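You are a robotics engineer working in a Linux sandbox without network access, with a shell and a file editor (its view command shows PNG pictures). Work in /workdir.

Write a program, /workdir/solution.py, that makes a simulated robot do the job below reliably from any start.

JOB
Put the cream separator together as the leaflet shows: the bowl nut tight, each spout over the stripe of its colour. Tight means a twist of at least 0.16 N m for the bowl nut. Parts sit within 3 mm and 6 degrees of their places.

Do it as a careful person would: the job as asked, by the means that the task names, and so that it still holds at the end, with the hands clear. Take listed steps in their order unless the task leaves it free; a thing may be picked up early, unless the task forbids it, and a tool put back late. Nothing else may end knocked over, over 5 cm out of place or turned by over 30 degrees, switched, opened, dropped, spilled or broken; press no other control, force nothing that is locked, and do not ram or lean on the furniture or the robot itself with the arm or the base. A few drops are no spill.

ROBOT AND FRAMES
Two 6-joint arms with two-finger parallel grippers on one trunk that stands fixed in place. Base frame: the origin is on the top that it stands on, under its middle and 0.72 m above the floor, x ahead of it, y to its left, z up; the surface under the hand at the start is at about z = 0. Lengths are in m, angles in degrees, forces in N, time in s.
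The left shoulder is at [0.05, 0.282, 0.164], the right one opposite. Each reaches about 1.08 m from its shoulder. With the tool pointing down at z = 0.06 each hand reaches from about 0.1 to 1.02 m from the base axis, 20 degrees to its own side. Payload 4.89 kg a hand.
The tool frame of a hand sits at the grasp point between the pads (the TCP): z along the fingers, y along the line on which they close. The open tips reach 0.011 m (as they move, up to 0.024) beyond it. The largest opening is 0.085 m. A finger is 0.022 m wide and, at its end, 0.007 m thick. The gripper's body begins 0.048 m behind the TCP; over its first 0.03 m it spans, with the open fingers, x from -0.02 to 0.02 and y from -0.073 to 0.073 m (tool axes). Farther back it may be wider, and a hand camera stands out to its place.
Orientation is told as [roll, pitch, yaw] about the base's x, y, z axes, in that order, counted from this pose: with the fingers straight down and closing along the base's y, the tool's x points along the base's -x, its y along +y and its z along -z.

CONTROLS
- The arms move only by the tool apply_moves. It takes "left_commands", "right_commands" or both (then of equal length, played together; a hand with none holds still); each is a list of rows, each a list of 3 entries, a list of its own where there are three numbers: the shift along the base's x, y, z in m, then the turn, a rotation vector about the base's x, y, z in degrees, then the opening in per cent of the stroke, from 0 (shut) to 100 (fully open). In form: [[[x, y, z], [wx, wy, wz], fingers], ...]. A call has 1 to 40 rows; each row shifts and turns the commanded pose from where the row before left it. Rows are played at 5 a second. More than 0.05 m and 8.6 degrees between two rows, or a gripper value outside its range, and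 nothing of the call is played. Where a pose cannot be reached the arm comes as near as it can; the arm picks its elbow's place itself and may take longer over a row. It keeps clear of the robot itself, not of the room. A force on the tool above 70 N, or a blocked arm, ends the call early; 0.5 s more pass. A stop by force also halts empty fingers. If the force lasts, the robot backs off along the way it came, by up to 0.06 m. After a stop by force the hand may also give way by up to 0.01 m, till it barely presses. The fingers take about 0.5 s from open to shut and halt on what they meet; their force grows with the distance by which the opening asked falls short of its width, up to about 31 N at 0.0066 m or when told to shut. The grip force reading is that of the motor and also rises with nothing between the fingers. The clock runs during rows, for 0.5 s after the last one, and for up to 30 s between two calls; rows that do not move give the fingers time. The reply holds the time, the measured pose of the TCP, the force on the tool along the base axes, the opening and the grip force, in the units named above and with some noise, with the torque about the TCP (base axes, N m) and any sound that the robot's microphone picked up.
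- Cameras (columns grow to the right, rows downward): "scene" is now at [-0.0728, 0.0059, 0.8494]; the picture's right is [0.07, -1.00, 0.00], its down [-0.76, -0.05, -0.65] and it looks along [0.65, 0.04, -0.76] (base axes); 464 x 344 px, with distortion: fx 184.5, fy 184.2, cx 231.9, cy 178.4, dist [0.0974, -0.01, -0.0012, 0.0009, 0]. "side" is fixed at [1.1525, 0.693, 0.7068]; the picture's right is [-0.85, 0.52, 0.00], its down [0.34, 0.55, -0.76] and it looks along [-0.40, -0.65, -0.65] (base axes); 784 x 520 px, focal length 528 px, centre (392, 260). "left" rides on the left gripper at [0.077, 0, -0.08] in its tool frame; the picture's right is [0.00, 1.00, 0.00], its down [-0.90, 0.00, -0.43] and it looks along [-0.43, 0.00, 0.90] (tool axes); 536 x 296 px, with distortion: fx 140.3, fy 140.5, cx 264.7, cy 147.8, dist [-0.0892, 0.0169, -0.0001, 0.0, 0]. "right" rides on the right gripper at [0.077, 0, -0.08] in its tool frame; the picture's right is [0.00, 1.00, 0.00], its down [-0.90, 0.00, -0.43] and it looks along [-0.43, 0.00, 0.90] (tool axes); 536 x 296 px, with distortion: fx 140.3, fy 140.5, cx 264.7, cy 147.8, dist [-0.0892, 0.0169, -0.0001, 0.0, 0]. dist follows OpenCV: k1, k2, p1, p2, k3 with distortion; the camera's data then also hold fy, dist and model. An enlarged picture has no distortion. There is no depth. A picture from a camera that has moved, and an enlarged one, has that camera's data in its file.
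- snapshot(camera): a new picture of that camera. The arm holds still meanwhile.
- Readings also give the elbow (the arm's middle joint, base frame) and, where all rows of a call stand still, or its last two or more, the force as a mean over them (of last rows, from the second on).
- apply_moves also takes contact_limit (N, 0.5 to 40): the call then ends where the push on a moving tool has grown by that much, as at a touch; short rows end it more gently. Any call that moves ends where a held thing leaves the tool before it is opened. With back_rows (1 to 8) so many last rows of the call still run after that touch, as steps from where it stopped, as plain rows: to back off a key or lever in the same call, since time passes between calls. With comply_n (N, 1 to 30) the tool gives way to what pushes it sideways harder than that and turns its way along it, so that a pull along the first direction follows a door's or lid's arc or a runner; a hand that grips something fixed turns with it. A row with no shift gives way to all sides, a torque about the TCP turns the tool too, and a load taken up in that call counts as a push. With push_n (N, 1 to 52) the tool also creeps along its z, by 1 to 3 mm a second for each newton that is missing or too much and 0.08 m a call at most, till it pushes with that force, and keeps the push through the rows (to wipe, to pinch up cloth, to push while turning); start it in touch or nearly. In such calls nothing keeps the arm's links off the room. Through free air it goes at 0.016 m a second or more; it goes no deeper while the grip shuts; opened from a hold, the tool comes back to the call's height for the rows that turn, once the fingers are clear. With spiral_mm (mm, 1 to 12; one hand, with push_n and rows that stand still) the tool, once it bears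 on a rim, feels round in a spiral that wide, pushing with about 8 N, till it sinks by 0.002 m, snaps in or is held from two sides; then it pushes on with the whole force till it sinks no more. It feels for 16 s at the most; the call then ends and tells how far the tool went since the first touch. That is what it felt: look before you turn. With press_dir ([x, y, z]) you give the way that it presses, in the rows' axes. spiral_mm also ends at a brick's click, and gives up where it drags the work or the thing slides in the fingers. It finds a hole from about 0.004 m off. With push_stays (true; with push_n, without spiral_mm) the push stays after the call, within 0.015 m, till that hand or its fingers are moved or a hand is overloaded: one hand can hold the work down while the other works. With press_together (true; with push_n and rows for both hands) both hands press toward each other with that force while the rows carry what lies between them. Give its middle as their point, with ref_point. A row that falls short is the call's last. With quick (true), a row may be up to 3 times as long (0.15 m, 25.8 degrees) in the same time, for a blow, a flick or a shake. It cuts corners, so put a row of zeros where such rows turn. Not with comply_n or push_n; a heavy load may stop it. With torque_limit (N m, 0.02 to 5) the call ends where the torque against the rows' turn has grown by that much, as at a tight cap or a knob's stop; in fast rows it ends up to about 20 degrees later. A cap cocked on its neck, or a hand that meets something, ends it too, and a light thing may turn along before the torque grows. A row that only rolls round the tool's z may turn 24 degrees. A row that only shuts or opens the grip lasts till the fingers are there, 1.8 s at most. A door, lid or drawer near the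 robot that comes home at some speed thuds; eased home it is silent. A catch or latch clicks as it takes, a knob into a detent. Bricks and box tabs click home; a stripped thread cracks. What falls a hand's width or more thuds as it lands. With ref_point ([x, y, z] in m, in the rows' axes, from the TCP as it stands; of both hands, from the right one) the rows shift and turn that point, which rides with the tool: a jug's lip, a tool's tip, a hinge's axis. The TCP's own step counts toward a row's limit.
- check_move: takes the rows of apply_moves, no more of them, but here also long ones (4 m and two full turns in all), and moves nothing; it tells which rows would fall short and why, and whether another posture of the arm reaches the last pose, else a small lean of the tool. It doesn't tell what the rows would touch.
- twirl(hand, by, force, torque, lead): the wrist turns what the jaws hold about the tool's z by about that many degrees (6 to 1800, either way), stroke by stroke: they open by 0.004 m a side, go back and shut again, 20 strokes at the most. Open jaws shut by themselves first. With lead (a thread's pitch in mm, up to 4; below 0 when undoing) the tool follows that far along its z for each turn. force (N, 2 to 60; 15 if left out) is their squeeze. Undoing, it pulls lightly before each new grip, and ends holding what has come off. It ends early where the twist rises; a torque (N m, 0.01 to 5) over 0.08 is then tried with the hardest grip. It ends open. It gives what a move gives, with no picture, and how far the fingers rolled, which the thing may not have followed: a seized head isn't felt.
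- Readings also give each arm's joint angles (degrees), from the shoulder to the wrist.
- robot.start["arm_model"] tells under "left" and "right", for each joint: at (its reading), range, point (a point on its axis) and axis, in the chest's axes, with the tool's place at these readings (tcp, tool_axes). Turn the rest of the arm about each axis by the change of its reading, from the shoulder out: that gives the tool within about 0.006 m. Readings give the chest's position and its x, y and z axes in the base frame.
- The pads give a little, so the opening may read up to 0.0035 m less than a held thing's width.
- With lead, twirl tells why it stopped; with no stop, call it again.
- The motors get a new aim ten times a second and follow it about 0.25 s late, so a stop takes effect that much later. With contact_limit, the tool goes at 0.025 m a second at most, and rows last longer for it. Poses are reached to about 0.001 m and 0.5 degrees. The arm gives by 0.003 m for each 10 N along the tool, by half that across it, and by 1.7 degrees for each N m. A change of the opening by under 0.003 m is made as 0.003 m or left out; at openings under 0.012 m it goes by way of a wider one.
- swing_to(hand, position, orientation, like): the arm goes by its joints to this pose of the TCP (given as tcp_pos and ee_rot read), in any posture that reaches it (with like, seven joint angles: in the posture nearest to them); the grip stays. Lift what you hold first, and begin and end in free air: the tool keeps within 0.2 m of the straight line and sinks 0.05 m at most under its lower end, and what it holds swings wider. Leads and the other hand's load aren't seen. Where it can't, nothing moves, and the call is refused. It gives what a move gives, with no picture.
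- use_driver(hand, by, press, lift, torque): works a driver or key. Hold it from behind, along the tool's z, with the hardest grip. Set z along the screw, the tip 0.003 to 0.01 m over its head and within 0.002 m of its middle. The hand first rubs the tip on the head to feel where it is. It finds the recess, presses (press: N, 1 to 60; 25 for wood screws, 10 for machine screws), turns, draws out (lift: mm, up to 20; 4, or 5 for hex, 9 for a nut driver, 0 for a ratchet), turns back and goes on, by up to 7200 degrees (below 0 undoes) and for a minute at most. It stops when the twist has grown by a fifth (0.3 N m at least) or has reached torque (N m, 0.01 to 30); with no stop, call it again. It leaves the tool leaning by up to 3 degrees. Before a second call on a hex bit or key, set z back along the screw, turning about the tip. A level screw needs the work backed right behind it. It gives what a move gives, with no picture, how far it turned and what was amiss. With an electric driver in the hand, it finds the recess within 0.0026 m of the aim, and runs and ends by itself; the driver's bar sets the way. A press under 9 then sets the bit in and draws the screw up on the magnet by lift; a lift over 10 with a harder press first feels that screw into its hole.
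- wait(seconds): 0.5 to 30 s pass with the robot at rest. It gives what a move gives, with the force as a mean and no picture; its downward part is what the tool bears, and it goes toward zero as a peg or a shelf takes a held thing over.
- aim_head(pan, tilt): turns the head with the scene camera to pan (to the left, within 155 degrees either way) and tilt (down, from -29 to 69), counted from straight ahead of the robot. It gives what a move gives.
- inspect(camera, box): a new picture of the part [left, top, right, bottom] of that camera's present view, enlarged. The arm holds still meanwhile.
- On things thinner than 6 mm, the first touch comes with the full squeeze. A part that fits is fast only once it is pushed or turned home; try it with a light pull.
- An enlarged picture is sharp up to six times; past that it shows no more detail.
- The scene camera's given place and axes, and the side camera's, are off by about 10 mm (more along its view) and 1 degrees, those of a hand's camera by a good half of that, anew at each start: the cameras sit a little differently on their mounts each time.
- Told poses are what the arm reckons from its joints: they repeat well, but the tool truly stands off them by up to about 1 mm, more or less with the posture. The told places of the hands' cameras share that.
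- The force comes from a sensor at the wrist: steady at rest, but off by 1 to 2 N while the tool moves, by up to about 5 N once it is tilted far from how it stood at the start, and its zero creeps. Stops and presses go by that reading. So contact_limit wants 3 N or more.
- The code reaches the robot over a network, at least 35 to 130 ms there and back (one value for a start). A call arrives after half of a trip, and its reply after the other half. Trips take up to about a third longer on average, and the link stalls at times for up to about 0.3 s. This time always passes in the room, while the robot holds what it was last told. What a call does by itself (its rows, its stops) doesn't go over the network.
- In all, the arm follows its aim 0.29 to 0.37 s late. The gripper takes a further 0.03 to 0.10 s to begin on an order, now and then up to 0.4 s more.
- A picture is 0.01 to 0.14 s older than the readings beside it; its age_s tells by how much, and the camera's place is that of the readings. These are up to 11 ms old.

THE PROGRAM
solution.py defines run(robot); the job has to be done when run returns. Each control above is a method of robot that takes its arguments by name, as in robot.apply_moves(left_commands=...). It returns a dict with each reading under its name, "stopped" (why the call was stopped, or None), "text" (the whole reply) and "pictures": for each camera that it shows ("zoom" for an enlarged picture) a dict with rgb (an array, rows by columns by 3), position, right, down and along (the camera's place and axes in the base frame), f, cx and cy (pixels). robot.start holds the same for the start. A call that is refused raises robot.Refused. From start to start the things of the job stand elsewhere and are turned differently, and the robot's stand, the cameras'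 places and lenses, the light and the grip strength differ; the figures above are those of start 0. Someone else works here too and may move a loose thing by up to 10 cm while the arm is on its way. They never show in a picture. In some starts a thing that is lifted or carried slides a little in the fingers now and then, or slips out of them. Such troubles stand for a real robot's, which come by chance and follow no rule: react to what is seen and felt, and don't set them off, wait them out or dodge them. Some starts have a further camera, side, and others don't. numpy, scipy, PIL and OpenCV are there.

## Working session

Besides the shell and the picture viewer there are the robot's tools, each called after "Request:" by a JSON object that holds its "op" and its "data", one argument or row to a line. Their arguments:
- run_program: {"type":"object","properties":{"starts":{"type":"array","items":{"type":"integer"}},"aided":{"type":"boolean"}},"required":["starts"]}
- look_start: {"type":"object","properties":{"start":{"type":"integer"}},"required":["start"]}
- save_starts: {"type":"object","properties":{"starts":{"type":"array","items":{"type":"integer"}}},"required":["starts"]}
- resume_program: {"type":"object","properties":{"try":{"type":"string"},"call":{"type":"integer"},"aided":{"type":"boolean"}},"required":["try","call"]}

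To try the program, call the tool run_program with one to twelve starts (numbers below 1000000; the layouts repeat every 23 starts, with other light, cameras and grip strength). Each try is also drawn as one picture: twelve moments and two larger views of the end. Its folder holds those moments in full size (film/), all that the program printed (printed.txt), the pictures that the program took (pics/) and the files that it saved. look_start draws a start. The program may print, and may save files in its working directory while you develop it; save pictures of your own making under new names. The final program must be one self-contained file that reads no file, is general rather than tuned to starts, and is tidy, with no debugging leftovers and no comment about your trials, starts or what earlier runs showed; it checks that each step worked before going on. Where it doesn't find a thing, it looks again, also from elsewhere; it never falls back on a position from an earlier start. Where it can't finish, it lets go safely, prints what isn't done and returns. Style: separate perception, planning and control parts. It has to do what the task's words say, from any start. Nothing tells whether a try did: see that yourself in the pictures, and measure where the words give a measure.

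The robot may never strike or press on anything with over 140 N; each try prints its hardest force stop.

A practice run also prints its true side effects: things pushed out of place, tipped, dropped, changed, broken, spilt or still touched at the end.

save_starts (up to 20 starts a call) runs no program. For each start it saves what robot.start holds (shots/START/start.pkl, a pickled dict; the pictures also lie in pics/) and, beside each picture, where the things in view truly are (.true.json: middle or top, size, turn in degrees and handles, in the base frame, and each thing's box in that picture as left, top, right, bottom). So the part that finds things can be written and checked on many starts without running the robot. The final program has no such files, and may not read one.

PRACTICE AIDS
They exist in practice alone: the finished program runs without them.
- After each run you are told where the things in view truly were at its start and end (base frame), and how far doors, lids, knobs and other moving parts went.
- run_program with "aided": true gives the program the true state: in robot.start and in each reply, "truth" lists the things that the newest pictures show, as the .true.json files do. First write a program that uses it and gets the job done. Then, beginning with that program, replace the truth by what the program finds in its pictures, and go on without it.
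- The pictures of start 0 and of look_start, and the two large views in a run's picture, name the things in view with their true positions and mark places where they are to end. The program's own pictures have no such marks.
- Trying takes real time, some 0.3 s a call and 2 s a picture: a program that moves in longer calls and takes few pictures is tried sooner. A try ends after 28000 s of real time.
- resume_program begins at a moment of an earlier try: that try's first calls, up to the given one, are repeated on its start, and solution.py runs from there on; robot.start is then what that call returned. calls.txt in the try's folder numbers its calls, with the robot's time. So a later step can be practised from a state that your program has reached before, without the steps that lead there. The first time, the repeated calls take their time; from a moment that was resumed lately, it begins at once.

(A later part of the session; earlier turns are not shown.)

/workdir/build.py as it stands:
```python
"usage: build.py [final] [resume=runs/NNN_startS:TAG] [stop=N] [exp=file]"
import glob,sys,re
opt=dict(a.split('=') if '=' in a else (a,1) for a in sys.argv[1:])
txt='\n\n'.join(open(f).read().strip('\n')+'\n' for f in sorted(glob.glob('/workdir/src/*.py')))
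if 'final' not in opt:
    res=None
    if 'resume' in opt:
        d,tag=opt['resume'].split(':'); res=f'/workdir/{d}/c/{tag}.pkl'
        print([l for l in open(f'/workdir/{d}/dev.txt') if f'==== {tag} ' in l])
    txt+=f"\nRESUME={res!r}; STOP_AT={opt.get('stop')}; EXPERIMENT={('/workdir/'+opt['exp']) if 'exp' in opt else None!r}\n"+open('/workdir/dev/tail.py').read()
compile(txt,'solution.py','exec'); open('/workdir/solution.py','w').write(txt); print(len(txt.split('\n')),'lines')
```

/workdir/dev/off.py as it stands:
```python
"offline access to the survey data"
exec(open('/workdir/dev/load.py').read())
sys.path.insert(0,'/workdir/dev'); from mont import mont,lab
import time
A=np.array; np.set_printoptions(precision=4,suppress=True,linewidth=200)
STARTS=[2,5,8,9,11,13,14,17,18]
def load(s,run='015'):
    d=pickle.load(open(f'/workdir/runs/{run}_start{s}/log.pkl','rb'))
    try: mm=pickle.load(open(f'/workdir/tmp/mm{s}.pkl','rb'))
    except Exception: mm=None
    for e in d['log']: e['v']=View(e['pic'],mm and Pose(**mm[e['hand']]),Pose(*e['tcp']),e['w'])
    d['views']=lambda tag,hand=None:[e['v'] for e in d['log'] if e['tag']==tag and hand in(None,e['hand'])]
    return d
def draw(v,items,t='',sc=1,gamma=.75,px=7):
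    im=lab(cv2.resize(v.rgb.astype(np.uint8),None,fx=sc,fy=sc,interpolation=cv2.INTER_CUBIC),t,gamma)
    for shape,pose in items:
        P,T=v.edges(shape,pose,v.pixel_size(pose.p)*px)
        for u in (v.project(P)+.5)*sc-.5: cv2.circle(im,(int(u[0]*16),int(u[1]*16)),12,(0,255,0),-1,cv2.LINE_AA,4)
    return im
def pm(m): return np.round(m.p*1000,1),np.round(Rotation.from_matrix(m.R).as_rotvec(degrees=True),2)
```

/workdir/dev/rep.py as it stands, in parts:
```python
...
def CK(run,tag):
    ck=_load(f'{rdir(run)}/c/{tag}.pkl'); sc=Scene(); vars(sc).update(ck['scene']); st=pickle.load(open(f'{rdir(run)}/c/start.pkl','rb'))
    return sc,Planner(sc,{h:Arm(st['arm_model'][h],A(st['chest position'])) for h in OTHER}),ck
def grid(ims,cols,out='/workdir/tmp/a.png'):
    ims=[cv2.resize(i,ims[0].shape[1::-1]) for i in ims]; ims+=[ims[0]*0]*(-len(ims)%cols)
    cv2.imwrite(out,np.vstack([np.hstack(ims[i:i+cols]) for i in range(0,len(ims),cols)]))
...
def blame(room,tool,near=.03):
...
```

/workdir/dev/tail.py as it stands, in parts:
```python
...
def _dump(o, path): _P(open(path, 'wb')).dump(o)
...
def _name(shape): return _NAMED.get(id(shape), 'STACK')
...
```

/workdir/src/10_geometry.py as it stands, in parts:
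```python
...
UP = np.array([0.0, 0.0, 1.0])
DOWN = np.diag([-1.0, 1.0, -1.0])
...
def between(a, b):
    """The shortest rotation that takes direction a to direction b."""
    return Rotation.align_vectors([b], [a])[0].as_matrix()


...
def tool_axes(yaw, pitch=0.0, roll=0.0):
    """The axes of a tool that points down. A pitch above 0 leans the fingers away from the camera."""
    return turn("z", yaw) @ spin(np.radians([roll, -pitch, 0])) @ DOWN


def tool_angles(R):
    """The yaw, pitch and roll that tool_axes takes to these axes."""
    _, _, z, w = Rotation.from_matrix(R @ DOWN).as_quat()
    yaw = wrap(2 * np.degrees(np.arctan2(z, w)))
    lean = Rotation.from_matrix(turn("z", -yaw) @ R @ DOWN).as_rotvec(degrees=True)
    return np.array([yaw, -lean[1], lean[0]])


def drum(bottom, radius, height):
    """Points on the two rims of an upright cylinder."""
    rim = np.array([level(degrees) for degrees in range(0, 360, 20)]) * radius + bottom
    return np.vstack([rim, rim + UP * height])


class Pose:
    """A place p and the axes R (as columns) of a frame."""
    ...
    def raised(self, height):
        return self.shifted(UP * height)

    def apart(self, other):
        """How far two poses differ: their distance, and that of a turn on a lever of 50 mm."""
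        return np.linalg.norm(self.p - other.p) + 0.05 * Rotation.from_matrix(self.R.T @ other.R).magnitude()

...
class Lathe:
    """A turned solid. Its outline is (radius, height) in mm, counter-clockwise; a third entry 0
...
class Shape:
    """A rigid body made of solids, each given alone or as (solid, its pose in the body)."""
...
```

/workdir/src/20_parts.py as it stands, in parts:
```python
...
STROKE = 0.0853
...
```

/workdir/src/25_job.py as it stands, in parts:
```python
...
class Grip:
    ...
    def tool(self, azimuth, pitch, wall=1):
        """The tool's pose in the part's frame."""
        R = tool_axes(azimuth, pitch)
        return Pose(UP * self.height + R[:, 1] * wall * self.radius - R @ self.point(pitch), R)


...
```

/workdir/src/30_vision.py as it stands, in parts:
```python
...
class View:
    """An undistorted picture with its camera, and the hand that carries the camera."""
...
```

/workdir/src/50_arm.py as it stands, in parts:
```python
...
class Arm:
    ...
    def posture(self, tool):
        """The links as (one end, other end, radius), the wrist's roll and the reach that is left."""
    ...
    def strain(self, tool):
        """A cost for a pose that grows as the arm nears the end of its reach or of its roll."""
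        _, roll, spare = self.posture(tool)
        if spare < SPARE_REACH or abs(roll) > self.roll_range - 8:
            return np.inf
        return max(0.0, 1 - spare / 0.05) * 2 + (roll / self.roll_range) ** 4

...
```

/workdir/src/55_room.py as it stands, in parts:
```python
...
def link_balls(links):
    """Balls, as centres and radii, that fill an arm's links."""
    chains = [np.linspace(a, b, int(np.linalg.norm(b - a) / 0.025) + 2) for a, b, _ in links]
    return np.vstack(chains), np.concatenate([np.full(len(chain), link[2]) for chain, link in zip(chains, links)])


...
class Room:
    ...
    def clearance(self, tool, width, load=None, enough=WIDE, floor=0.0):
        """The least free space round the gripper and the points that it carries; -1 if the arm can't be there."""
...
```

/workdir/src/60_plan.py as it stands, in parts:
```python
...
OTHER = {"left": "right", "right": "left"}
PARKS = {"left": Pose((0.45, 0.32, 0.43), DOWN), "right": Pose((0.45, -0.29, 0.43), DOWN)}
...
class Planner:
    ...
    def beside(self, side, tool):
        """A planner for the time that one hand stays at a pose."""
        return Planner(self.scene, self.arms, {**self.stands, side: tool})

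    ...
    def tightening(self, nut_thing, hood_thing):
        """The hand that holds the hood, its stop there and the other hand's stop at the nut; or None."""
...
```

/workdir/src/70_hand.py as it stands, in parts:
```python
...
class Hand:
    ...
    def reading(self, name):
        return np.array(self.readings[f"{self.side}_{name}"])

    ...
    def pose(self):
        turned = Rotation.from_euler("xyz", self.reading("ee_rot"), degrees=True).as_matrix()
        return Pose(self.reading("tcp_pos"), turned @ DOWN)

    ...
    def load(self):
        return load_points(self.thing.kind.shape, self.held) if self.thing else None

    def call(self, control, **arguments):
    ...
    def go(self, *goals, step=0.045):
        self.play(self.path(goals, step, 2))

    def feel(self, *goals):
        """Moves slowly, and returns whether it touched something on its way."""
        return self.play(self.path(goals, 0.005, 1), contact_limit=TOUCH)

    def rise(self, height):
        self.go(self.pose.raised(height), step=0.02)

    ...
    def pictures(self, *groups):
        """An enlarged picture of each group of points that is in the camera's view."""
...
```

```bash
cd /workdir && cat > tmp/d2.py <<'E'
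exec(open('/workdir/dev/rep.py').read())
for s in (41,24):
    sc,pl,ck=CK(f'020_start{s}','14t')
    side,hold,turn_=pl.tightening(sc.stack[-1],sc.stack[-2])
    print(s,side,hold.tool.p,tool_angles(hold.tool.R))
    room=pl.beside(OTHER[side],turn_.tool).room(side)
    print(blame(room,hold.tool,.06))
    for l in room.arm.posture(hold.tool)[0]: print(l)
    c,r=link_balls(room.arm.posture(hold.tool)[0]); apart=np.linalg.norm(c[:,None]-room.other[0],axis=2)-r[:,None]-room.other[1]; print('other',apart.min())
    for k,p in sc.furniture.items(): print(_name(k),p.p,p.yaw)
E
python3 tmp/d2.py; grep -n leant runs/020_start41/dev.txt | cut -c1-200; grep -c leant runs/020_start*/dev.txt; ls runs/020_start41 runs/020_start41/film; python3 dev/sum.py '020*' 14t
```

```text
41 left [ 0.7642 -0.2061  0.1262] [-24.  79.   0.]
('bearing -36.7 elev 23.1 spare 0.124', ['0:STACK:52', '3:TANK:36', '3:HOLDER:21', '3:STOPPER:43', '4:TANK:7', '4:HOLDER:11', '4:STOPPER:40', '4:LEAFLET_ROOM:17', '5:LEAFLET_ROOM:7', '6:BASE:57', '6:FOOT:60', '6:RING:58', '6:DISC:60', '6:DISC:59', '6:DISC:58', '6:DISC:57', '6:DISC:57', '6:TOP_CONE:56', '6:HOOD:49', '6:LEAFLET_ROOM:11'])
(array([-0.0223,  0.3093,  0.164 ]), array([0.2913, 0.0759, 0.3309]), 0.056)
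(array([0.2668, 0.0816, 0.3211]), array([0.2848, 0.1057, 0.3211]), 0.08)
(array([0.2793, 0.0599, 0.3309]), array([0.3737, 0.1867, 0.3309]), 0.062)
(array([0.3695, 0.181 , 0.3309]), array([0.6072, 0.0041, 0.0742]), 0.045)
(array([0.6233, 0.0258, 0.0742]), array([ 0.5314, -0.0978,  0.0742]), 0.047)
(array([ 0.5283, -0.0954,  0.0546]), array([ 0.5471, -0.1094,  0.1724]), 0.047)
(array([ 0.5291, -0.1014,  0.1762]), array([ 0.6521, -0.1562,  0.15  ]), 0.047)
other 0.13075901637234927
DASHER_BLADES [ 0.2569 -0.3781  0.    ] -3.2555915239316747e-22
LEAFLET_ROOM [ 0.5829 -0.3794 -0.001 ] -4.905168817114503
STACK [0. 0. 0.] 0.0
STACK [0. 0. 0.] 0.0
24 left [ 0.7631 -0.2064  0.1271] [-36.  75.  -0.]
('bearing -32.7 elev 26.8 spare 0.143', ['0:STACK:54', '3:TANK:36', '3:HOLDER:39', '3:STOPPER:33', '4:TANK:8', '4:HOLDER:36', '4:STOPPER:28', '4:LEAFLET_ROOM:30', '5:STOPPER:22', '5:LEAFLET_ROOM:30', '6:DISC:60', '6:DISC:58', '6:DISC:57', '6:DISC:57', '6:TOP_CONE:56', '6:HOOD:48', '6:MILK_SPOUT:59', '6:LEAFLET_ROOM:58', '6:OPEN_HAND:53'])
(array([-0.0146,  0.3039,  0.1637]), array([0.3047, 0.099 , 0.3554]), 0.056)
(array([0.2805, 0.1027, 0.3442]), array([0.2967, 0.1279, 0.3442]), 0.08)
(array([0.2939, 0.0822, 0.3554]), array([0.3792, 0.2151, 0.3554]), 0.062)
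(array([0.3754, 0.2092, 0.3554]), array([0.6206, 0.0519, 0.0932]), 0.045)
(array([0.6352, 0.0746, 0.0932]), array([ 0.5521, -0.055 ,  0.0932]), 0.047)
(array([ 0.5477, -0.0522,  0.0739]), array([ 0.5739, -0.069 ,  0.1897]), 0.047)
(array([ 0.5582, -0.0576,  0.1949]), array([ 0.6654, -0.1354,  0.1594]), 0.047)
other 0.12219252870686957
DASHER_BLADES [ 0.2552 -0.3787  0.    ] -4.310973071799097e-22
LEAFLET_ROOM [ 0.5654 -0.3458 -0.001 ] -1.8956459212010193
STACK [0. 0. 0.] 0.0
STACK [0. 0. 0.] 0.0
419: 373  682.2     r 1 (771.1,-209.5,199.9) [126.8  -0.4  -0.2] w29.5 F[0.2, -1.1, -1.0] Mz0.27  the left forearm leant on something, up to 7 N
425: 385  695.1     r 1 (771.3,-209.4,199.9) [97.1 -0.4 -0.2] w29.1 F[0.0, -0.4, -0.4] Mz0.32  the left forearm leant on something, up to 5 N
502: 506  845.3     r 16t (771.9,-210.1,200.3) [1.648e+02 2.000e-01 1.000e-01] w29.1 F[1.3, -1.6, -0.7] Mz-0.25 STOP the left forearm leant on something, up to 7 N
507: 513  852.9     r 1 (771.7,-210.6,200.5) [156.8   0.2   0.4] w29.1 F[0.4, -2.7, -0.4] Mz0.31  the left forearm leant on something, up to 9 N
515: 529  869.9     r 1 (771.6,-210.5,200.4) [116.9   0.2   0.3] w29.5 F[0.1, -1.6, -0.3] Mz0.26  the left forearm leant on something, up to 8 N
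521: 541  882.7     r 1 (771.5,-210.3,200.4) [86.7  0.1  0.2] w29.5 F[0.1, -0.8, -0.2] Mz0.28  the left forearm leant on something, up to 10 N
527: 553  895.4     r 1 (771.7,-210.2,200.3) [57.   0.2  0.2] w29.1 F[0.2, -1.3, -0.5] Mz0.32  the left forearm leant on something, up to 9 N
529: 557  899.7     r 1 (771.7,-210.2,200.2) [46.8  0.2  0.1] w30.1 F[1.0, -1.7, -0.5] Mz0.19  the left forearm leant on something, up to 6 N
533: 565  908.2     r 1 (771.9,-210.2,200.2) [26.8  0.2 -0. ] w29.1 F[1.0, -1.4, -0.3] Mz0.3  the left forearm leant on something, up to 8 N
542: 575  925.5     l 18c (764.5,-205.7,126.9) [-23.8  79.2  -0.3] w85.3 F[3.5, 1.7, 1.9] Mz-0.34  the left forearm leant on something, up to 9 N
543: 576  926.6     l 1 (764.4,-206.1,125.6) [-23.8  78.7  -0.2] w70.1 F[3.3, 1.4, 1.6] Mz-0.36  the left forearm leant on something, up to 10 N
656: 778 1155.6     l 17c (764.5,-206.3,126.4) [-24.4  79.1   0.6] w85.3 F[2.9, 2.2, 1.5] Mz-0.36  the left forearm leant on something, up to 11 N
657: 779 1156.7     l 1 (764.4,-206.2,125.3) [-24.3  78.6   0.5] w70.1 F[3.0, 2.1, 1.7] Mz-0.3  the left forearm leant on something, up to 12 N
703: 854 1247.9     l 18c (763.9,-206.1,127.0) [-23.9  79.3  -0.3] w85.3 F[3.3, 2.2, 2.1] Mz-0.39  the left forearm leant on something, up to 26 N
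704: 855 1249.1     l 1 (763.7,-205.9,127.3) [-24.2  79.4   0.1] w69.8 F[3.1, 2.2, 5.8] Mz-0.36  the left forearm leant on something, up to 25 N
705: 856 1251.8     r 10 (772.2,-208.9,232.1) [ 5.7 -0.1 -0.1] w45.3 F[-0.2, -1.6, -0.8] Mz0.0  the left forearm leant on something, up to 4 N
709: 860 1258.6     r 1 (771.1,-210.4,199.7) [ 1.661e+02 -1.000e-01  1.000e-01] w29.5 F[-0.5, -3.9, -0.1] Mz-0.01  the left forearm leant on something, up to 6 N
710: 861 1259.5     r 17t (771.1,-210.4,199.3) [ 1.631e+02 -1.000e-01  1.000e-01] w29.1 F[-0.2, -1.7, -0.9] Mz-0.29 STOP the left forearm leant on something, up to 18 N
715: 868 1267.6     r 1 (771.5,-210.0,199.6) [ 1.66e+02 -1.00e-01  2.00e-01] w29.5 F[-1.1, -3.9, 0.0] Mz-0.02  the left forearm leant on something, up to 7 N
716: 869 1268.6     r 1 (772.4,-210.4,199.7) [156.6  -0.2   0.4] w29.5 F[0.2, -5.5, -0.5] Mz0.3  the left forearm leant on something, up to 18 N
728: 893 1294.2     r 1 (771.7,-209.3,199.6) [96.7 -0.1  0.3] w29.1 F[-1.6, -2.9, -0.8] Mz0.27  the left forearm leant on something, up to 8 N
730: 897 1298.5     r 1 (771.8,-208.8,199.5) [86.5 -0.1  0.2] w30.1 F[1.2, -0.8, -0.5] Mz0.22  the left forearm leant on something, up to 14 N
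732: 901 1302.7     r 1 (772.0,-209.1,199.4) [76.  -0.   0.1] w29.5 F[0.5, -1.3, -0.6] Mz0.11  the left forearm leant on something, up to 5 N
734: 905 1307.0     r 1 (772.2,-209.1,199.5) [66.6  0.   0.1] w29.1 F[0.5, -1.7, -0.5] Mz0.23  the left forearm leant on something, up to 16 N
736: 909 1311.2     r 1 (772.5,-208.9,199.5) [56.7 -0.   0. ] w30.1 F[1.9, -1.1, -0.6] Mz0.22  the left forearm leant on something, up to 18 N
738: 913 1315.5     r 1 (772.1,-209.7,199.4) [46.2 -0.   0.1] w29.5 F[1.6, -0.9, -0.8] Mz0.11  the left forearm leant on something, up to 15 N
742: 921 1324.0     r 1 (772.3,-209.9,199.5) [26.4  0.1 -0.1] w29.5 F[0.7, -1.3, -0.9] Mz0.24  the left forearm leant on something, up to 20 N
751: 931 1341.7     l 20c (764.1,-206.4,126.5) [-24.5  79.2   0.7] w85.3 F[3.1, 1.9, 1.8] Mz-0.35  the left forearm leant on something, up to 8 N
752: 932 1342.8     l 1 (764.1,-206.2,126.9) [-24.4  79.3   0.6] w69.8 F[3.9, 3.5, 4.6] Mz-0.27  the left forearm leant on something, up to 14 N
753: 933 1345.6     r 10 (772.4,-208.8,231.4) [ 6.2  0.  -0.1] w45.3 F[0.0, -1.1, -0.6] Mz0.0  the left forearm leant on something, up to 6 N
754: 934 1346.7     r 1 (772.1,-209.2,231.6) [ 6.2  0.  -0.1] w38.1 F[0.3, -1.2, -0.6] Mz0.01  the left forearm leant on something, up to 6 N
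755: 935 1349.0     r 7 (772.0,-209.2,231.4) [1.662e+02 1.000e-01 1.000e-01] w38.1 F[0.7, -1.2, -0.7] Mz0.01  the left forearm leant on something, up to 6 N
756: 936 1351.3     r 8c (771.6,-208.8,199.9) [1.662e+02 1.000e-01 1.000e-01] w38.1 F[0.2, -1.4, -0.2] Mz0.01  the left forearm leant on something, up to 6 N
757: 937 1352.5     r 1 (771.4,-210.1,199.8) [1.661e+02 1.000e-01 2.000e-01] w30.1 F[-0.7, -3.8, -0.3] Mz0.0  the left forearm leant on something, up to 7 N
758: 938 1353.3     r 17t (771.7,-210.2,199.6) [164.8  -0.    0.3] w29.1 F[-0.1, -1.1, -0.3] Mz-0.29 STOP the left forearm leant on something, up to 13 N
763: 945 1360.8     r 1 (771.7,-210.4,199.7) [156.7  -0.    0.3] w29.5 F[-0.1, -1.3, 0.3] Mz0.28  the left forearm leant on something, up to 12 N
runs/020_start24/dev.txt:0
runs/020_start26/dev.txt:0
runs/020_start27/dev.txt:0
runs/020_start28/dev.txt:0
runs/020_start30/dev.txt:0
runs/020_start31/dev.txt:0
runs/020_start33/dev.txt:29
runs/020_start34/dev.txt:0
runs/020_start36/dev.txt:0
runs/020_start37/dev.txt:23
runs/020_start40/dev.txt:0
runs/020_start41/dev.txt:36
runs/020_start41:
c
calls.txt
dev.txt
film
film.png
l
pics
printed.txt
solution.py
v

runs/020_start41/film:
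00_0s.png
01_41s.png
02_86s.png
03_170s.png
04_246s.png
05_342s.png
06_481s.png
07_661s.png
08_904s.png
09_1057s.png
10_1233s.png
11_1432s.png
## 020_start24
14t tightening 140s -0.020 0.113 0.127 0.137 0.180 0.153 0.073 0.213
## 020_start26
14t tightening 206s 0.003 0.043 0.030 0.030 0.007 0.050 0.030 0.030 0.027 0.043 0.050 0.040 0.013 0.033 0.023 0.017 0.080 0.090 0.103 0.187 0.193 0.210 0.410
## 020_start27
14t tightening 134s -0.010 0.020 0.113 0.140 0.177 0.173 0.330
## 020_start28
14t tightening 138s -0.017 -0.060 -0.030 0.047 0.080 0.100 0.170 0.217
## 020_start30
## 020_start31
14t tightening 249s -0.003 -0.007 -0.020 0.007 -0.027 -0.010 -0.007 -0.013 -0.020 -0.010 -0.017 -0.017 -0.027 -0.033 -0.010 -0.010 0.077 0.077 0.123 0.153 0.180 0.193 0.210 0.057 0.103 0.210 0.007 0.110 0.200 0.053 -0.023 0.203 0.033 0.087 0.233
## 020_start33
## 020_start34
## 020_start36
14t tightening 145s 0.003 0.017 0.040 0.047 0.100 0.160 0.167 0.317
## 020_start37
## 020_start40
14t tightening 147s -0.010 0.093 0.123 0.100 0.213 0.197 0.217 0.200 0.107 0.040 0.227
## 020_start41
14t tightening 871s -0.023 0.073 0.117 0.153 LEANT 0.153 0.120 0.000 LEANT 0.173 0.127 0.040 0.140 0.103 0.020 0.117 0.123 ! the nut reached only 0.1 0.000 0.163 0.117 0.087 0.147 0.140 0.047 0.123 0.130 0.090 0.103 0.167 0.087 -0.003 0.143 ! the nut reached only 0.1 LEANT 0.010 LEANT 0.173 0.177 0.100 0.010 LEANT 0.167 0.077 -0.013 LEANT 0.163 0.123 -0.003 LEANT 0.177 LEANT 0.103 0.053 LEANT 0.180 ! the nut reached only 0.1 LEANT LEANT 0.003 0.050 0.190 0.157 0.070 0.167 0.157 0.103 0.113 0.170 0.080 0.107 0.160 0.073 0.033 -0.010 0.097 0.003 0.200 0.110 0.007 0.160 0.083 0.013 0.173 0.133 0.023 0.197 0.120 0.013 0.003 0.170 0.063 0.170 0.150 0.093 0.140 0.147 0.067 0.103 0.147 0.110 0.047 0.170 0.083 ! the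 nut reached only 0.0 LEANT LEANT 0.007 0.173 0.127 -0.013 0.190 0.123 0.017 0.183 0.137 0.037 0.227 0.123 0.063 0.200 0.150 ! the nut reached only 0.1 LEANT LEANT LEANT LEANT LEANT -0.003 LEANT LEANT 0.160 0.117 0.067 0.217 0.177 0.067 LEANT 0.163 LEANT 0.147 LEANT 0.023 LEANT 0.147 LEANT 0.137 LEANT 0.047 0.077 LEANT 0.120 ! the nut reached only 0.1 LEANT LEANT LEANT LEANT LEANT LEANT LEANT LEANT 0.010 LEANT 0.150 0.147 0.020 0.173 0.133 0.040 0.163 0.153 0.043 0.180 0.163 0.033 0.130 0.157 ! the nut reached only 0.1 ! tightening the nut faile
```

View /workdir/runs/020_start41/film/10_1233s.png

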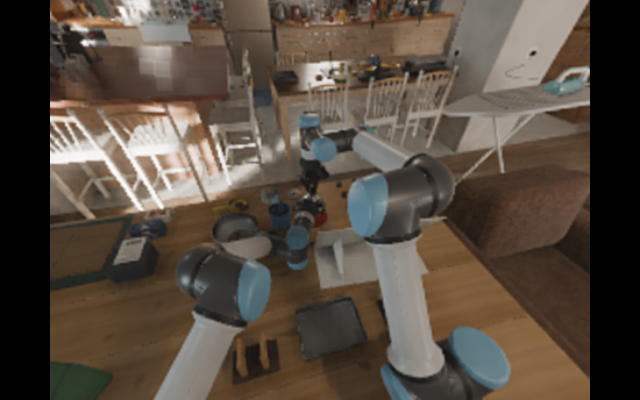

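```bash
cd /workdir && sed -n '327,329p;361,364p' runs/020_start41/calls.txt | cut -c1-600; for s in 24 26 27 28 31 36 40 41; do echo -n "$s: "; awk '/==== 14t/{f=1} /==== 14 /{f=0} f' runs/020_start$s/dev.txt | grep -B1 twist | grep -o "Mz[-0-9.]*" | head -36 | tr -d 'Mz' | tr '\n' ' '; echo; awk '/==== 14t/{f=1} f' runs/020_start$s/dev.txt | grep -m1 "c (" | cut -c1-100; done
```

```text
327 585.5 s apply_moves
328 591.2 s apply_moves
329 592.4 s apply_moves
361 669.4 s apply_moves
362 670.5 s wait
363 671.6 s wait
364 672.7 s wait
24: -0.02 0.19 0.23 0.29 0.34 0.26 0.09 0.38 
 301  535.5     l 18c (763.3,-206.7,127.2) [-36.5  75.1   0.1] w85.1 F[2.9, -5.8, -1.1] Mz0.43 
26: 0.0 0.04 0.04 0.05 0.02 0.06 0.05 0.03 0.04 0.06 0.05 0.05 0.02 0.03 0.04 0.01 0.14 0.19 0.25 0.34 0.35 0.45 0.55 
 308  562.8     l 16c (712.9,-57.3,126.9) [-23.8  75.1   0. ] w85.1 F[1.7, -4.2, -0.9] Mz0.33 
27: -0.01 0.11 0.19 0.24 0.32 0.37 0.49 
 302  528.5     l 16c (710.5,-106.0,126.2) [-29.4  75.1  -0.5] w85.0 F[0.9, 2.5, -0.3] Mz-0.4 
28: -0.01 0.07 0.11 0.16 0.25 0.27 0.32 0.42 
 301  524.5     l 18c (713.2,-57.5,126.2) [-24.2  74.9   0.1] w85.1 F[-3.0, 3.1, 3.5] Mz-0.15 
31: -0.01 0.02 0.02 0.02 0.02 0.02 0.03 0.02 0.03 0.03 0.01 0.03 0.02 0.02 0.03 -0.01 0.12 0.16 0.22 0.29 0.33 0.42 0.34 0.15 0.22 0.28 0.15 0.2 0.33 0.07 -0.02 0.34 0.11 0.19 0.32 
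 301  525.1     l 18c (714.2,-57.3,127.8) [-24.5  75.3   0.3] w85.2 F[0.8, -0.1, -1.0] Mz0.02 
36: 0.0 0.16 0.18 0.23 0.27 0.32 0.36 0.47 
 302  541.0     l 18c (714.3,-7.8,126.2) [-24.1  75.1  -0. ] w84.8 F[-0.7, 0.9, 1.8] Mz-0.08 
40: -0.01 0.14 0.21 0.21 0.29 0.37 0.36 0.31 0.14 0.04 0.37 
 301  525.6     l 18c (712.9,-156.1,126.6) [-30.1  75.   -0. ] w85.3 F[3.8, 0.3, -0.6] Mz-0.33 
41: -0.02 0.13 0.21 0.26 0.27 0.18 0.03 0.32 0.2 0.09 0.29 0.17 0.1 0.25 0.22 0.0 0.3 0.2 0.11 0.27 0.22 0.13 0.2 0.22 0.13 0.14 0.25 0.14 0.06 0.26 0.01 0.31 0.26 0.15 0.03 0.26 
 321  573.9     l 18c (764.2,-206.3,127.2) [-23.9  79.1  -0.2] w85.3 F[3.9, 2.2, 1.4] Mz-0.41 
```

```bash
cd /workdir && cat > tmp/e21.py <<'E'
def experiment(job):
    L,R=job.crew.hands['left'],job.crew.hands['right']
    for h in (L,R): h.rise(0.39-h.pose.p[2])
    R.go(PARKS['right'])
    def leant():
        r=L.call('wait',seconds=.5); return [l for l in r['text'].split('\n') if 'leant' in l]
    for yaw in (-24,-30,-36):
        t=Pose((.7641,-.2061,.127),tool_axes(yaw,75))
        L.go(t.raised(.2)); L.go(t.raised(.08)); L.feel(t)
        for pitch in (75,77,78,79,80,81,82,83,84,85):
            L.go(Pose(t.p,tool_axes(yaw,pitch))); x=leant(); print(yaw,pitch,x,np.round(L.arm.posture(L.pose)[0][4][0],3),L.reading('joint angles'))
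            if x: break
        if yaw==-24:
            L.go(Pose(t.p,tool_axes(yaw,79)))
            for p in (Pose((.76,-.08,.30),tool_axes(170,30)),Pose((.72,-.02,.28),tool_axes(160,20))):
                R.go(p.raised(.12)); R.go(p)
                R.pictures(drum(np.array([.62,0,0]),.13,.12))
            R.rise(.14); R.go(PARKS['right'])
        L.go(Pose(t.p,tool_axes(yaw,75))); L.rise(.2)
E
python3 build.py exp=tmp/e21.py
```

```text
2070 lines
```

Request:
{"op": "run_program", "data": {
  "starts": [41],
  "aided": true
}}

```text
start 41: the program ran to its end; ended at 37 s after 20 calls; force stops 0; side effects: none; picture: runs/021_start41/film.png
truly, at the start (base frame, m): bowl foot middle [0.701, -0.361, 0.058], turned 90.0 degrees; brass distributor middle [0.894, -0.326, 0.039], turned -166.0 degrees; cone disc middle [0.971, -0.586, 0.03], turned 90.0 degrees; cone disc middle [0.971, -0.496, 0.03], turned 90.0 degrees; rubber ring middle [0.706, -0.586, 0.025], turned 90.0 degrees; cone disc middle [0.971, -0.406, 0.03], turned 90.0 degrees; cone disc middle [0.886, -0.586, 0.03], turned 90.0 degrees; cone disc middle [0.886, -0.496, 0.03], turned 90.0 degrees; bowl hood middle [0.716, -0.459, 0.042], turned 173.0 degrees; cone disc middle [0.886, -0.406, 0.03], turned 90.0 degrees; cone disc middle [0.801, -0.586, 0.03], turned 90.0 degrees; cone disc middle [0.801, -0.496, 0.03], turned 90.0 degrees; milk tank middle [0.724, 0.129, 0.05], turned -19.0 degrees; green top cone middle [0.801, -0.406, 0.036], turned 90.0 degrees; blue milk spout middle [0.81, -0.061, 0.053], turned 0.0 degrees; tap stopper middle [0.687, -0.067, 0.019], turned 60.0 degrees
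truly, at the end (base frame, m): bowl foot middle [0.701, -0.361, 0.058], turned 90.0 degrees; brass distributor middle [0.895, -0.326, 0.039], turned -166.0 degrees; cone disc middle [0.971, -0.586, 0.03], turned 90.0 degrees; cone disc middle [0.971, -0.496, 0.03], turned 90.0 degrees; rubber ring middle [0.706, -0.586, 0.025], turned 90.0 degrees; cone disc middle [0.971, -0.406, 0.03], turned 90.0 degrees; cone disc middle [0.886, -0.586, 0.03], turned 90.0 degrees; cone disc middle [0.886, -0.496, 0.03], turned 90.0 degrees; bowl hood middle [0.716, -0.459, 0.042], turned 173.0 degrees; cone disc middle [0.886, -0.406, 0.03], turned 90.0 degrees; cone disc middle [0.801, -0.586, 0.03], turned 90.0 degrees; cone disc middle [0.801, -0.496, 0.03], turned 90.0 degrees; milk tank middle [0.725, 0.129, 0.05], turned -19.0 degrees; green top cone middle [0.801, -0.406, 0.036], turned 90.0 degrees; blue milk spout middle [0.811, -0.061, 0.053], turned 0.0 degrees; tap stopper middle [0.684, -0.073, 0.019], turned 61.0 degrees
-24 75 [] [0.621 0.026 0.092] [ 36.7  64.8   0.   65.2 204.7 102.8   3. ]
-24 77 [] [0.621 0.028 0.085] [ 36.6  65.6   0.   65.1 207.3 102.    2.8]
-24 78 [] [0.623 0.028 0.08 ] [ 36.5  66.2   0.   64.5 208.4 102.    2.9]
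-24 79 [] [0.623 0.025 0.075] [ 36.7  66.9   0.   63.8 209.4 102.7   2.7]
LEANT 15 ['the left forearm leant on something, up to 40 N']
-24 80 ['the left forearm leant on something, up to 43 N'] [0.624 0.022 0.074] [ 36.8  67.2   0.   63.3 210.7 103.    1.9]
LEANT 17 ['the left forearm leant on something, up to 42 N']
LEANT 18 ['the left forearm leant on something, up to 21 N']
Giving up: the right arm stopped short: out of reach
LEANT 19 ['the left forearm leant on something, up to 11 N']
Not done: the bowl foot is not fitted; the rubber ring is not fitted; the distributor is not fitted; the cone disc is not fitted; the green top cone is not fitted; the bowl hood is not fitted; the bowl nut is not fitted; the blue spout is not fitted; the yellow spout is not fitted; the float chamber is not fitted; the float is not fitted; the milk tank is not fitted; the stopper is not fitted; the nut is not tight.
dev: 20 calls, 37 s, cpu 1
```

```bash
cd /workdir && cat > tmp/e21.py <<'E'
def experiment(job):
    L,R=job.crew.hands['left'],job.crew.hands['right']
    for h in (L,R): h.rise(0.39-h.pose.p[2])
    R.go(PARKS['right'])
    def leant():
        r=L.call('wait',seconds=.5); return [l for l in r['text'].split('\n') if 'leant' in l]
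    t=Pose((.7641,-.2061,.127),tool_axes(-24,78))
    L.go(t.raised(.2)); L.go(t.raised(.08)); L.feel(t); _dump((L.pose,L.arm),'l/left.pkl')
    r=L.call('inspect',camera='scene',box=[120,130,300,290]); pickle.dump(r['pictures']['zoom'],open('l/scene.pkl','wb'))
    for p in (Pose((.80,-.05,.20),tool_axes(0,-20)),Pose((.80,-.06,.17),tool_axes(160,20)),Pose((.80,.02,.25),tool_axes(160,20))):
        if R.arm.strain(p)<9 and R.arm.strain(Pose((*p.p[:2],.36),p.R))<9:
            R.go(Pose((.7,-.2,.45),DOWN),Pose((*p.p[:2],.36),p.R)); R.go(p)
            R.pictures(drum(np.array([.62,0,0]),.13,.14)); R.go(Pose((*p.p[:2],.36),p.R)); print('ok',p.p)
    R.go(Pose((.7,-.2,.45),DOWN),PARKS['right'])
    L.rise(.2)
E
python3 build.py exp=tmp/e21.py; python3 - <<'E'
exec(open('/workdir/dev/rep.py').read())
sc,pl,ck=CK('020_start41',0); a=pl.arms['right']
for p in (Pose((.80,-.05,.20),tool_axes(0,-20)),Pose((.80,-.06,.17),tool_axes(160,20)),Pose((.80,.02,.25),tool_axes(160,20))): print(a.strain(p),a.strain(Pose((*p.p[:2],.36),p.R)),a.posture(p)[1:])
E
```

```text
2070 lines
inf inf (np.float64(-14.771594980517563), np.float64(-0.03402650308296051))
inf inf (np.float64(148.2700523275057), np.float64(-0.0026891556511707826))
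inf inf (np.float64(143.41196392756154), np.float64(-0.061340906597281086))
```

```bash
cd /workdir && cat > tmp/e21.py <<'E'
def experiment(job):
    L,R=job.crew.hands['left'],job.crew.hands['right']
    for h in (L,R): h.rise(0.39-h.pose.p[2])
    R.go(PARKS['right'])
    t=Pose((.7641,-.2061,.127),tool_axes(-24,78))
    L.go(t.raised(.2)); L.go(t.raised(.08)); L.feel(t); _dump((L.pose,L.arm),'l/left.pkl')
    r=L.call('inspect',camera='scene',box=[130,150,260,260]); pickle.dump(r['pictures']['zoom'],open('l/scene.pkl','wb'))
    R.go(Pose((.62,-.2,.42),DOWN))
    for p in (Pose((.66,-.0,.36),tool_axes(0,0)),Pose((.72,.02,.25),tool_axes(150,10)),Pose((.76,.02,.17),tool_axes(170,15))):
        if R.arm.strain(p)<9:
            R.go(p); R.pictures(drum(np.array([.62,0,0]),.13,.14)); print('ok',p.p)
    R.go(Pose((.72,.02,.28),R.pose.R),Pose((.66,-.0,.37),R.pose.R),PARKS['right'])
    L.rise(.2)
E
python3 build.py exp=tmp/e21.py; python3 - <<'E'
exec(open('/workdir/dev/rep.py').read())
sc,pl,ck=CK('020_start41',0); a=pl.arms['right']
t=Pose((.7641,-.2061,.127),tool_axes(-24,78)); room=pl.beside('left',t).room('right')
for p in (Pose((.66,-.0,.36),tool_axes(0,0)),Pose((.72,.02,.25),tool_axes(150,10)),Pose((.76,.02,.17),tool_axes(170,15)),Pose((.72,.02,.28),tool_axes(170,15))): print(a.strain(p),a.posture(p)[1:],room.clearance(p,STROKE))
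E
```

```text
2070 lines
0.00042825795670926647 (np.float64(-24.45542876650438), np.float64(0.05789395404373521)) 0.014
0.7727409028879153 (np.float64(128.88105720215606), np.float64(0.03893996810407174)) 0.014
inf (np.float64(150.27976366664254), np.float64(0.006959092719124205)) -1.0
inf (np.float64(149.3223248786459), np.float64(-0.0035189991101999274)) -1.0
```

```bash
cd /workdir && sed -i 's/Pose((.76,.02,.17),tool_axes(170,15))/Pose((.73,.02,.17),tool_axes(160,5))/; s/R.go(Pose((.72,.02,.28),R.pose.R),Pose((.66,-.0,.37),R.pose.R),PARKS/R.go(Pose((.70,.02,.27),R.pose.R),Pose((.64,-.0,.37),DOWN),PARKS/' tmp/e21.py && python3 build.py exp=tmp/e21.py; python3 - <<'E'
exec(open('/workdir/dev/rep.py').read())
sc,pl,ck=CK('020_start41',0); a=pl.arms['right']
t=Pose((.7641,-.2061,.127),tool_axes(-24,78)); room=pl.beside('left',t).room('right')
for p in (Pose((.73,.02,.17),tool_axes(160,5)),Pose((.70,.02,.27),tool_axes(160,5))): print(a.strain(p),a.posture(p)[1:],room.clearance(p,STROKE))
E
```

```text
2070 lines
0.4276203558974649 (np.float64(137.47176671744174), np.float64(0.06933126029869463)) 0.014
0.41712070977627397 (np.float64(136.6200247213757), np.float64(0.05261010962390833)) 0.014
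```

Request:
{"op": "run_program", "data": {
  "starts": [41]
}}

```text
start 41: the program ran to its end; ended at 36 s after 16 calls; force stops 0; side effects: none; picture: runs/022_start41/film.png
truly, at the start (base frame, m): bowl foot middle [0.701, -0.361, 0.058], turned 90.0 degrees; brass distributor middle [0.894, -0.326, 0.039], turned -166.0 degrees; cone disc middle [0.971, -0.586, 0.03], turned 90.0 degrees; cone disc middle [0.971, -0.496, 0.03], turned 90.0 degrees; rubber ring middle [0.706, -0.586, 0.025], turned 90.0 degrees; cone disc middle [0.971, -0.406, 0.03], turned 90.0 degrees; cone disc middle [0.886, -0.586, 0.03], turned 90.0 degrees; cone disc middle [0.886, -0.496, 0.03], turned 90.0 degrees; bowl hood middle [0.716, -0.459, 0.042], turned 173.0 degrees; cone disc middle [0.886, -0.406, 0.03], turned 90.0 degrees; cone disc middle [0.801, -0.586, 0.03], turned 90.0 degrees; cone disc middle [0.801, -0.496, 0.03], turned 90.0 degrees; milk tank middle [0.724, 0.129, 0.05], turned -19.0 degrees; green top cone middle [0.801, -0.406, 0.036], turned 90.0 degrees; blue milk spout middle [0.81, -0.061, 0.053], turned 0.0 degrees; tap stopper middle [0.687, -0.067, 0.019], turned 60.0 degrees
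truly, at the end (base frame, m): bowl foot middle [0.701, -0.361, 0.058], turned 90.0 degrees; brass distributor middle [0.894, -0.326, 0.039], turned -166.0 degrees; cone disc middle [0.971, -0.586, 0.03], turned 90.0 degrees; cone disc middle [0.971, -0.496, 0.03], turned 90.0 degrees; rubber ring middle [0.706, -0.586, 0.025], turned 90.0 degrees; cone disc middle [0.971, -0.406, 0.03], turned 90.0 degrees; cone disc middle [0.886, -0.586, 0.03], turned 90.0 degrees; cone disc middle [0.886, -0.496, 0.03], turned 90.0 degrees; bowl hood middle [0.716, -0.459, 0.042], turned 173.0 degrees; cone disc middle [0.886, -0.406, 0.03], turned 90.0 degrees; cone disc middle [0.801, -0.586, 0.03], turned 90.0 degrees; cone disc middle [0.801, -0.496, 0.03], turned 90.0 degrees; milk tank middle [0.724, 0.129, 0.05], turned -19.0 degrees; green top cone middle [0.801, -0.406, 0.036], turned 90.0 degrees; blue milk spout middle [0.81, -0.061, 0.053], turned 0.0 degrees; tap stopper middle [0.687, -0.067, 0.019], turned 60.0 degrees
ok [ 0.66 -0.    0.36]
ok [0.72 0.02 0.25]
ok [0.73 0.02 0.17]
```

```bash
cd /workdir && cat > tmp/d3.py <<'E'
exec(open('/workdir/dev/rep.py').read())
sc,pl,ck=CK('020_start41',0); m=ck['hands']['right'][0]
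pose,arm=L('022_start41','left')
links=arm.posture(pose)[0]
def cyl(a,b,r):
    n=np.linalg.norm(b-a); return (Lathe([(0,0),(r*1000,0),(r*1000,n*1000),(0,n*1000)]),Pose(a,between(UP,b-a)))
S=Shape(*[cyl(*l) for l in links[3:]],spacing=.02)
vs=[View(pickle.load(open('/workdir/runs/022_start41/l/scene.pkl','rb')))]
for n in (3,4,5):
    pic,tool,w=pickle.load(open(f'/workdir/runs/022_start41/v/{n}.pkl','rb')); vs.append(View(pic,m,tool,w))
grid([draw(v,[(S,Pose())],'',1.4) for v in vs[::-1]],2)
print(links[3:5])
E
python3 tmp/d3.py
```

```text
[(array([0.3674, 0.1817, 0.3356]), array([0.6063, 0.0032, 0.0811]), 0.045), (array([0.6224, 0.0248, 0.0811]), array([ 0.5303, -0.0986,  0.0811]), 0.047)]
```

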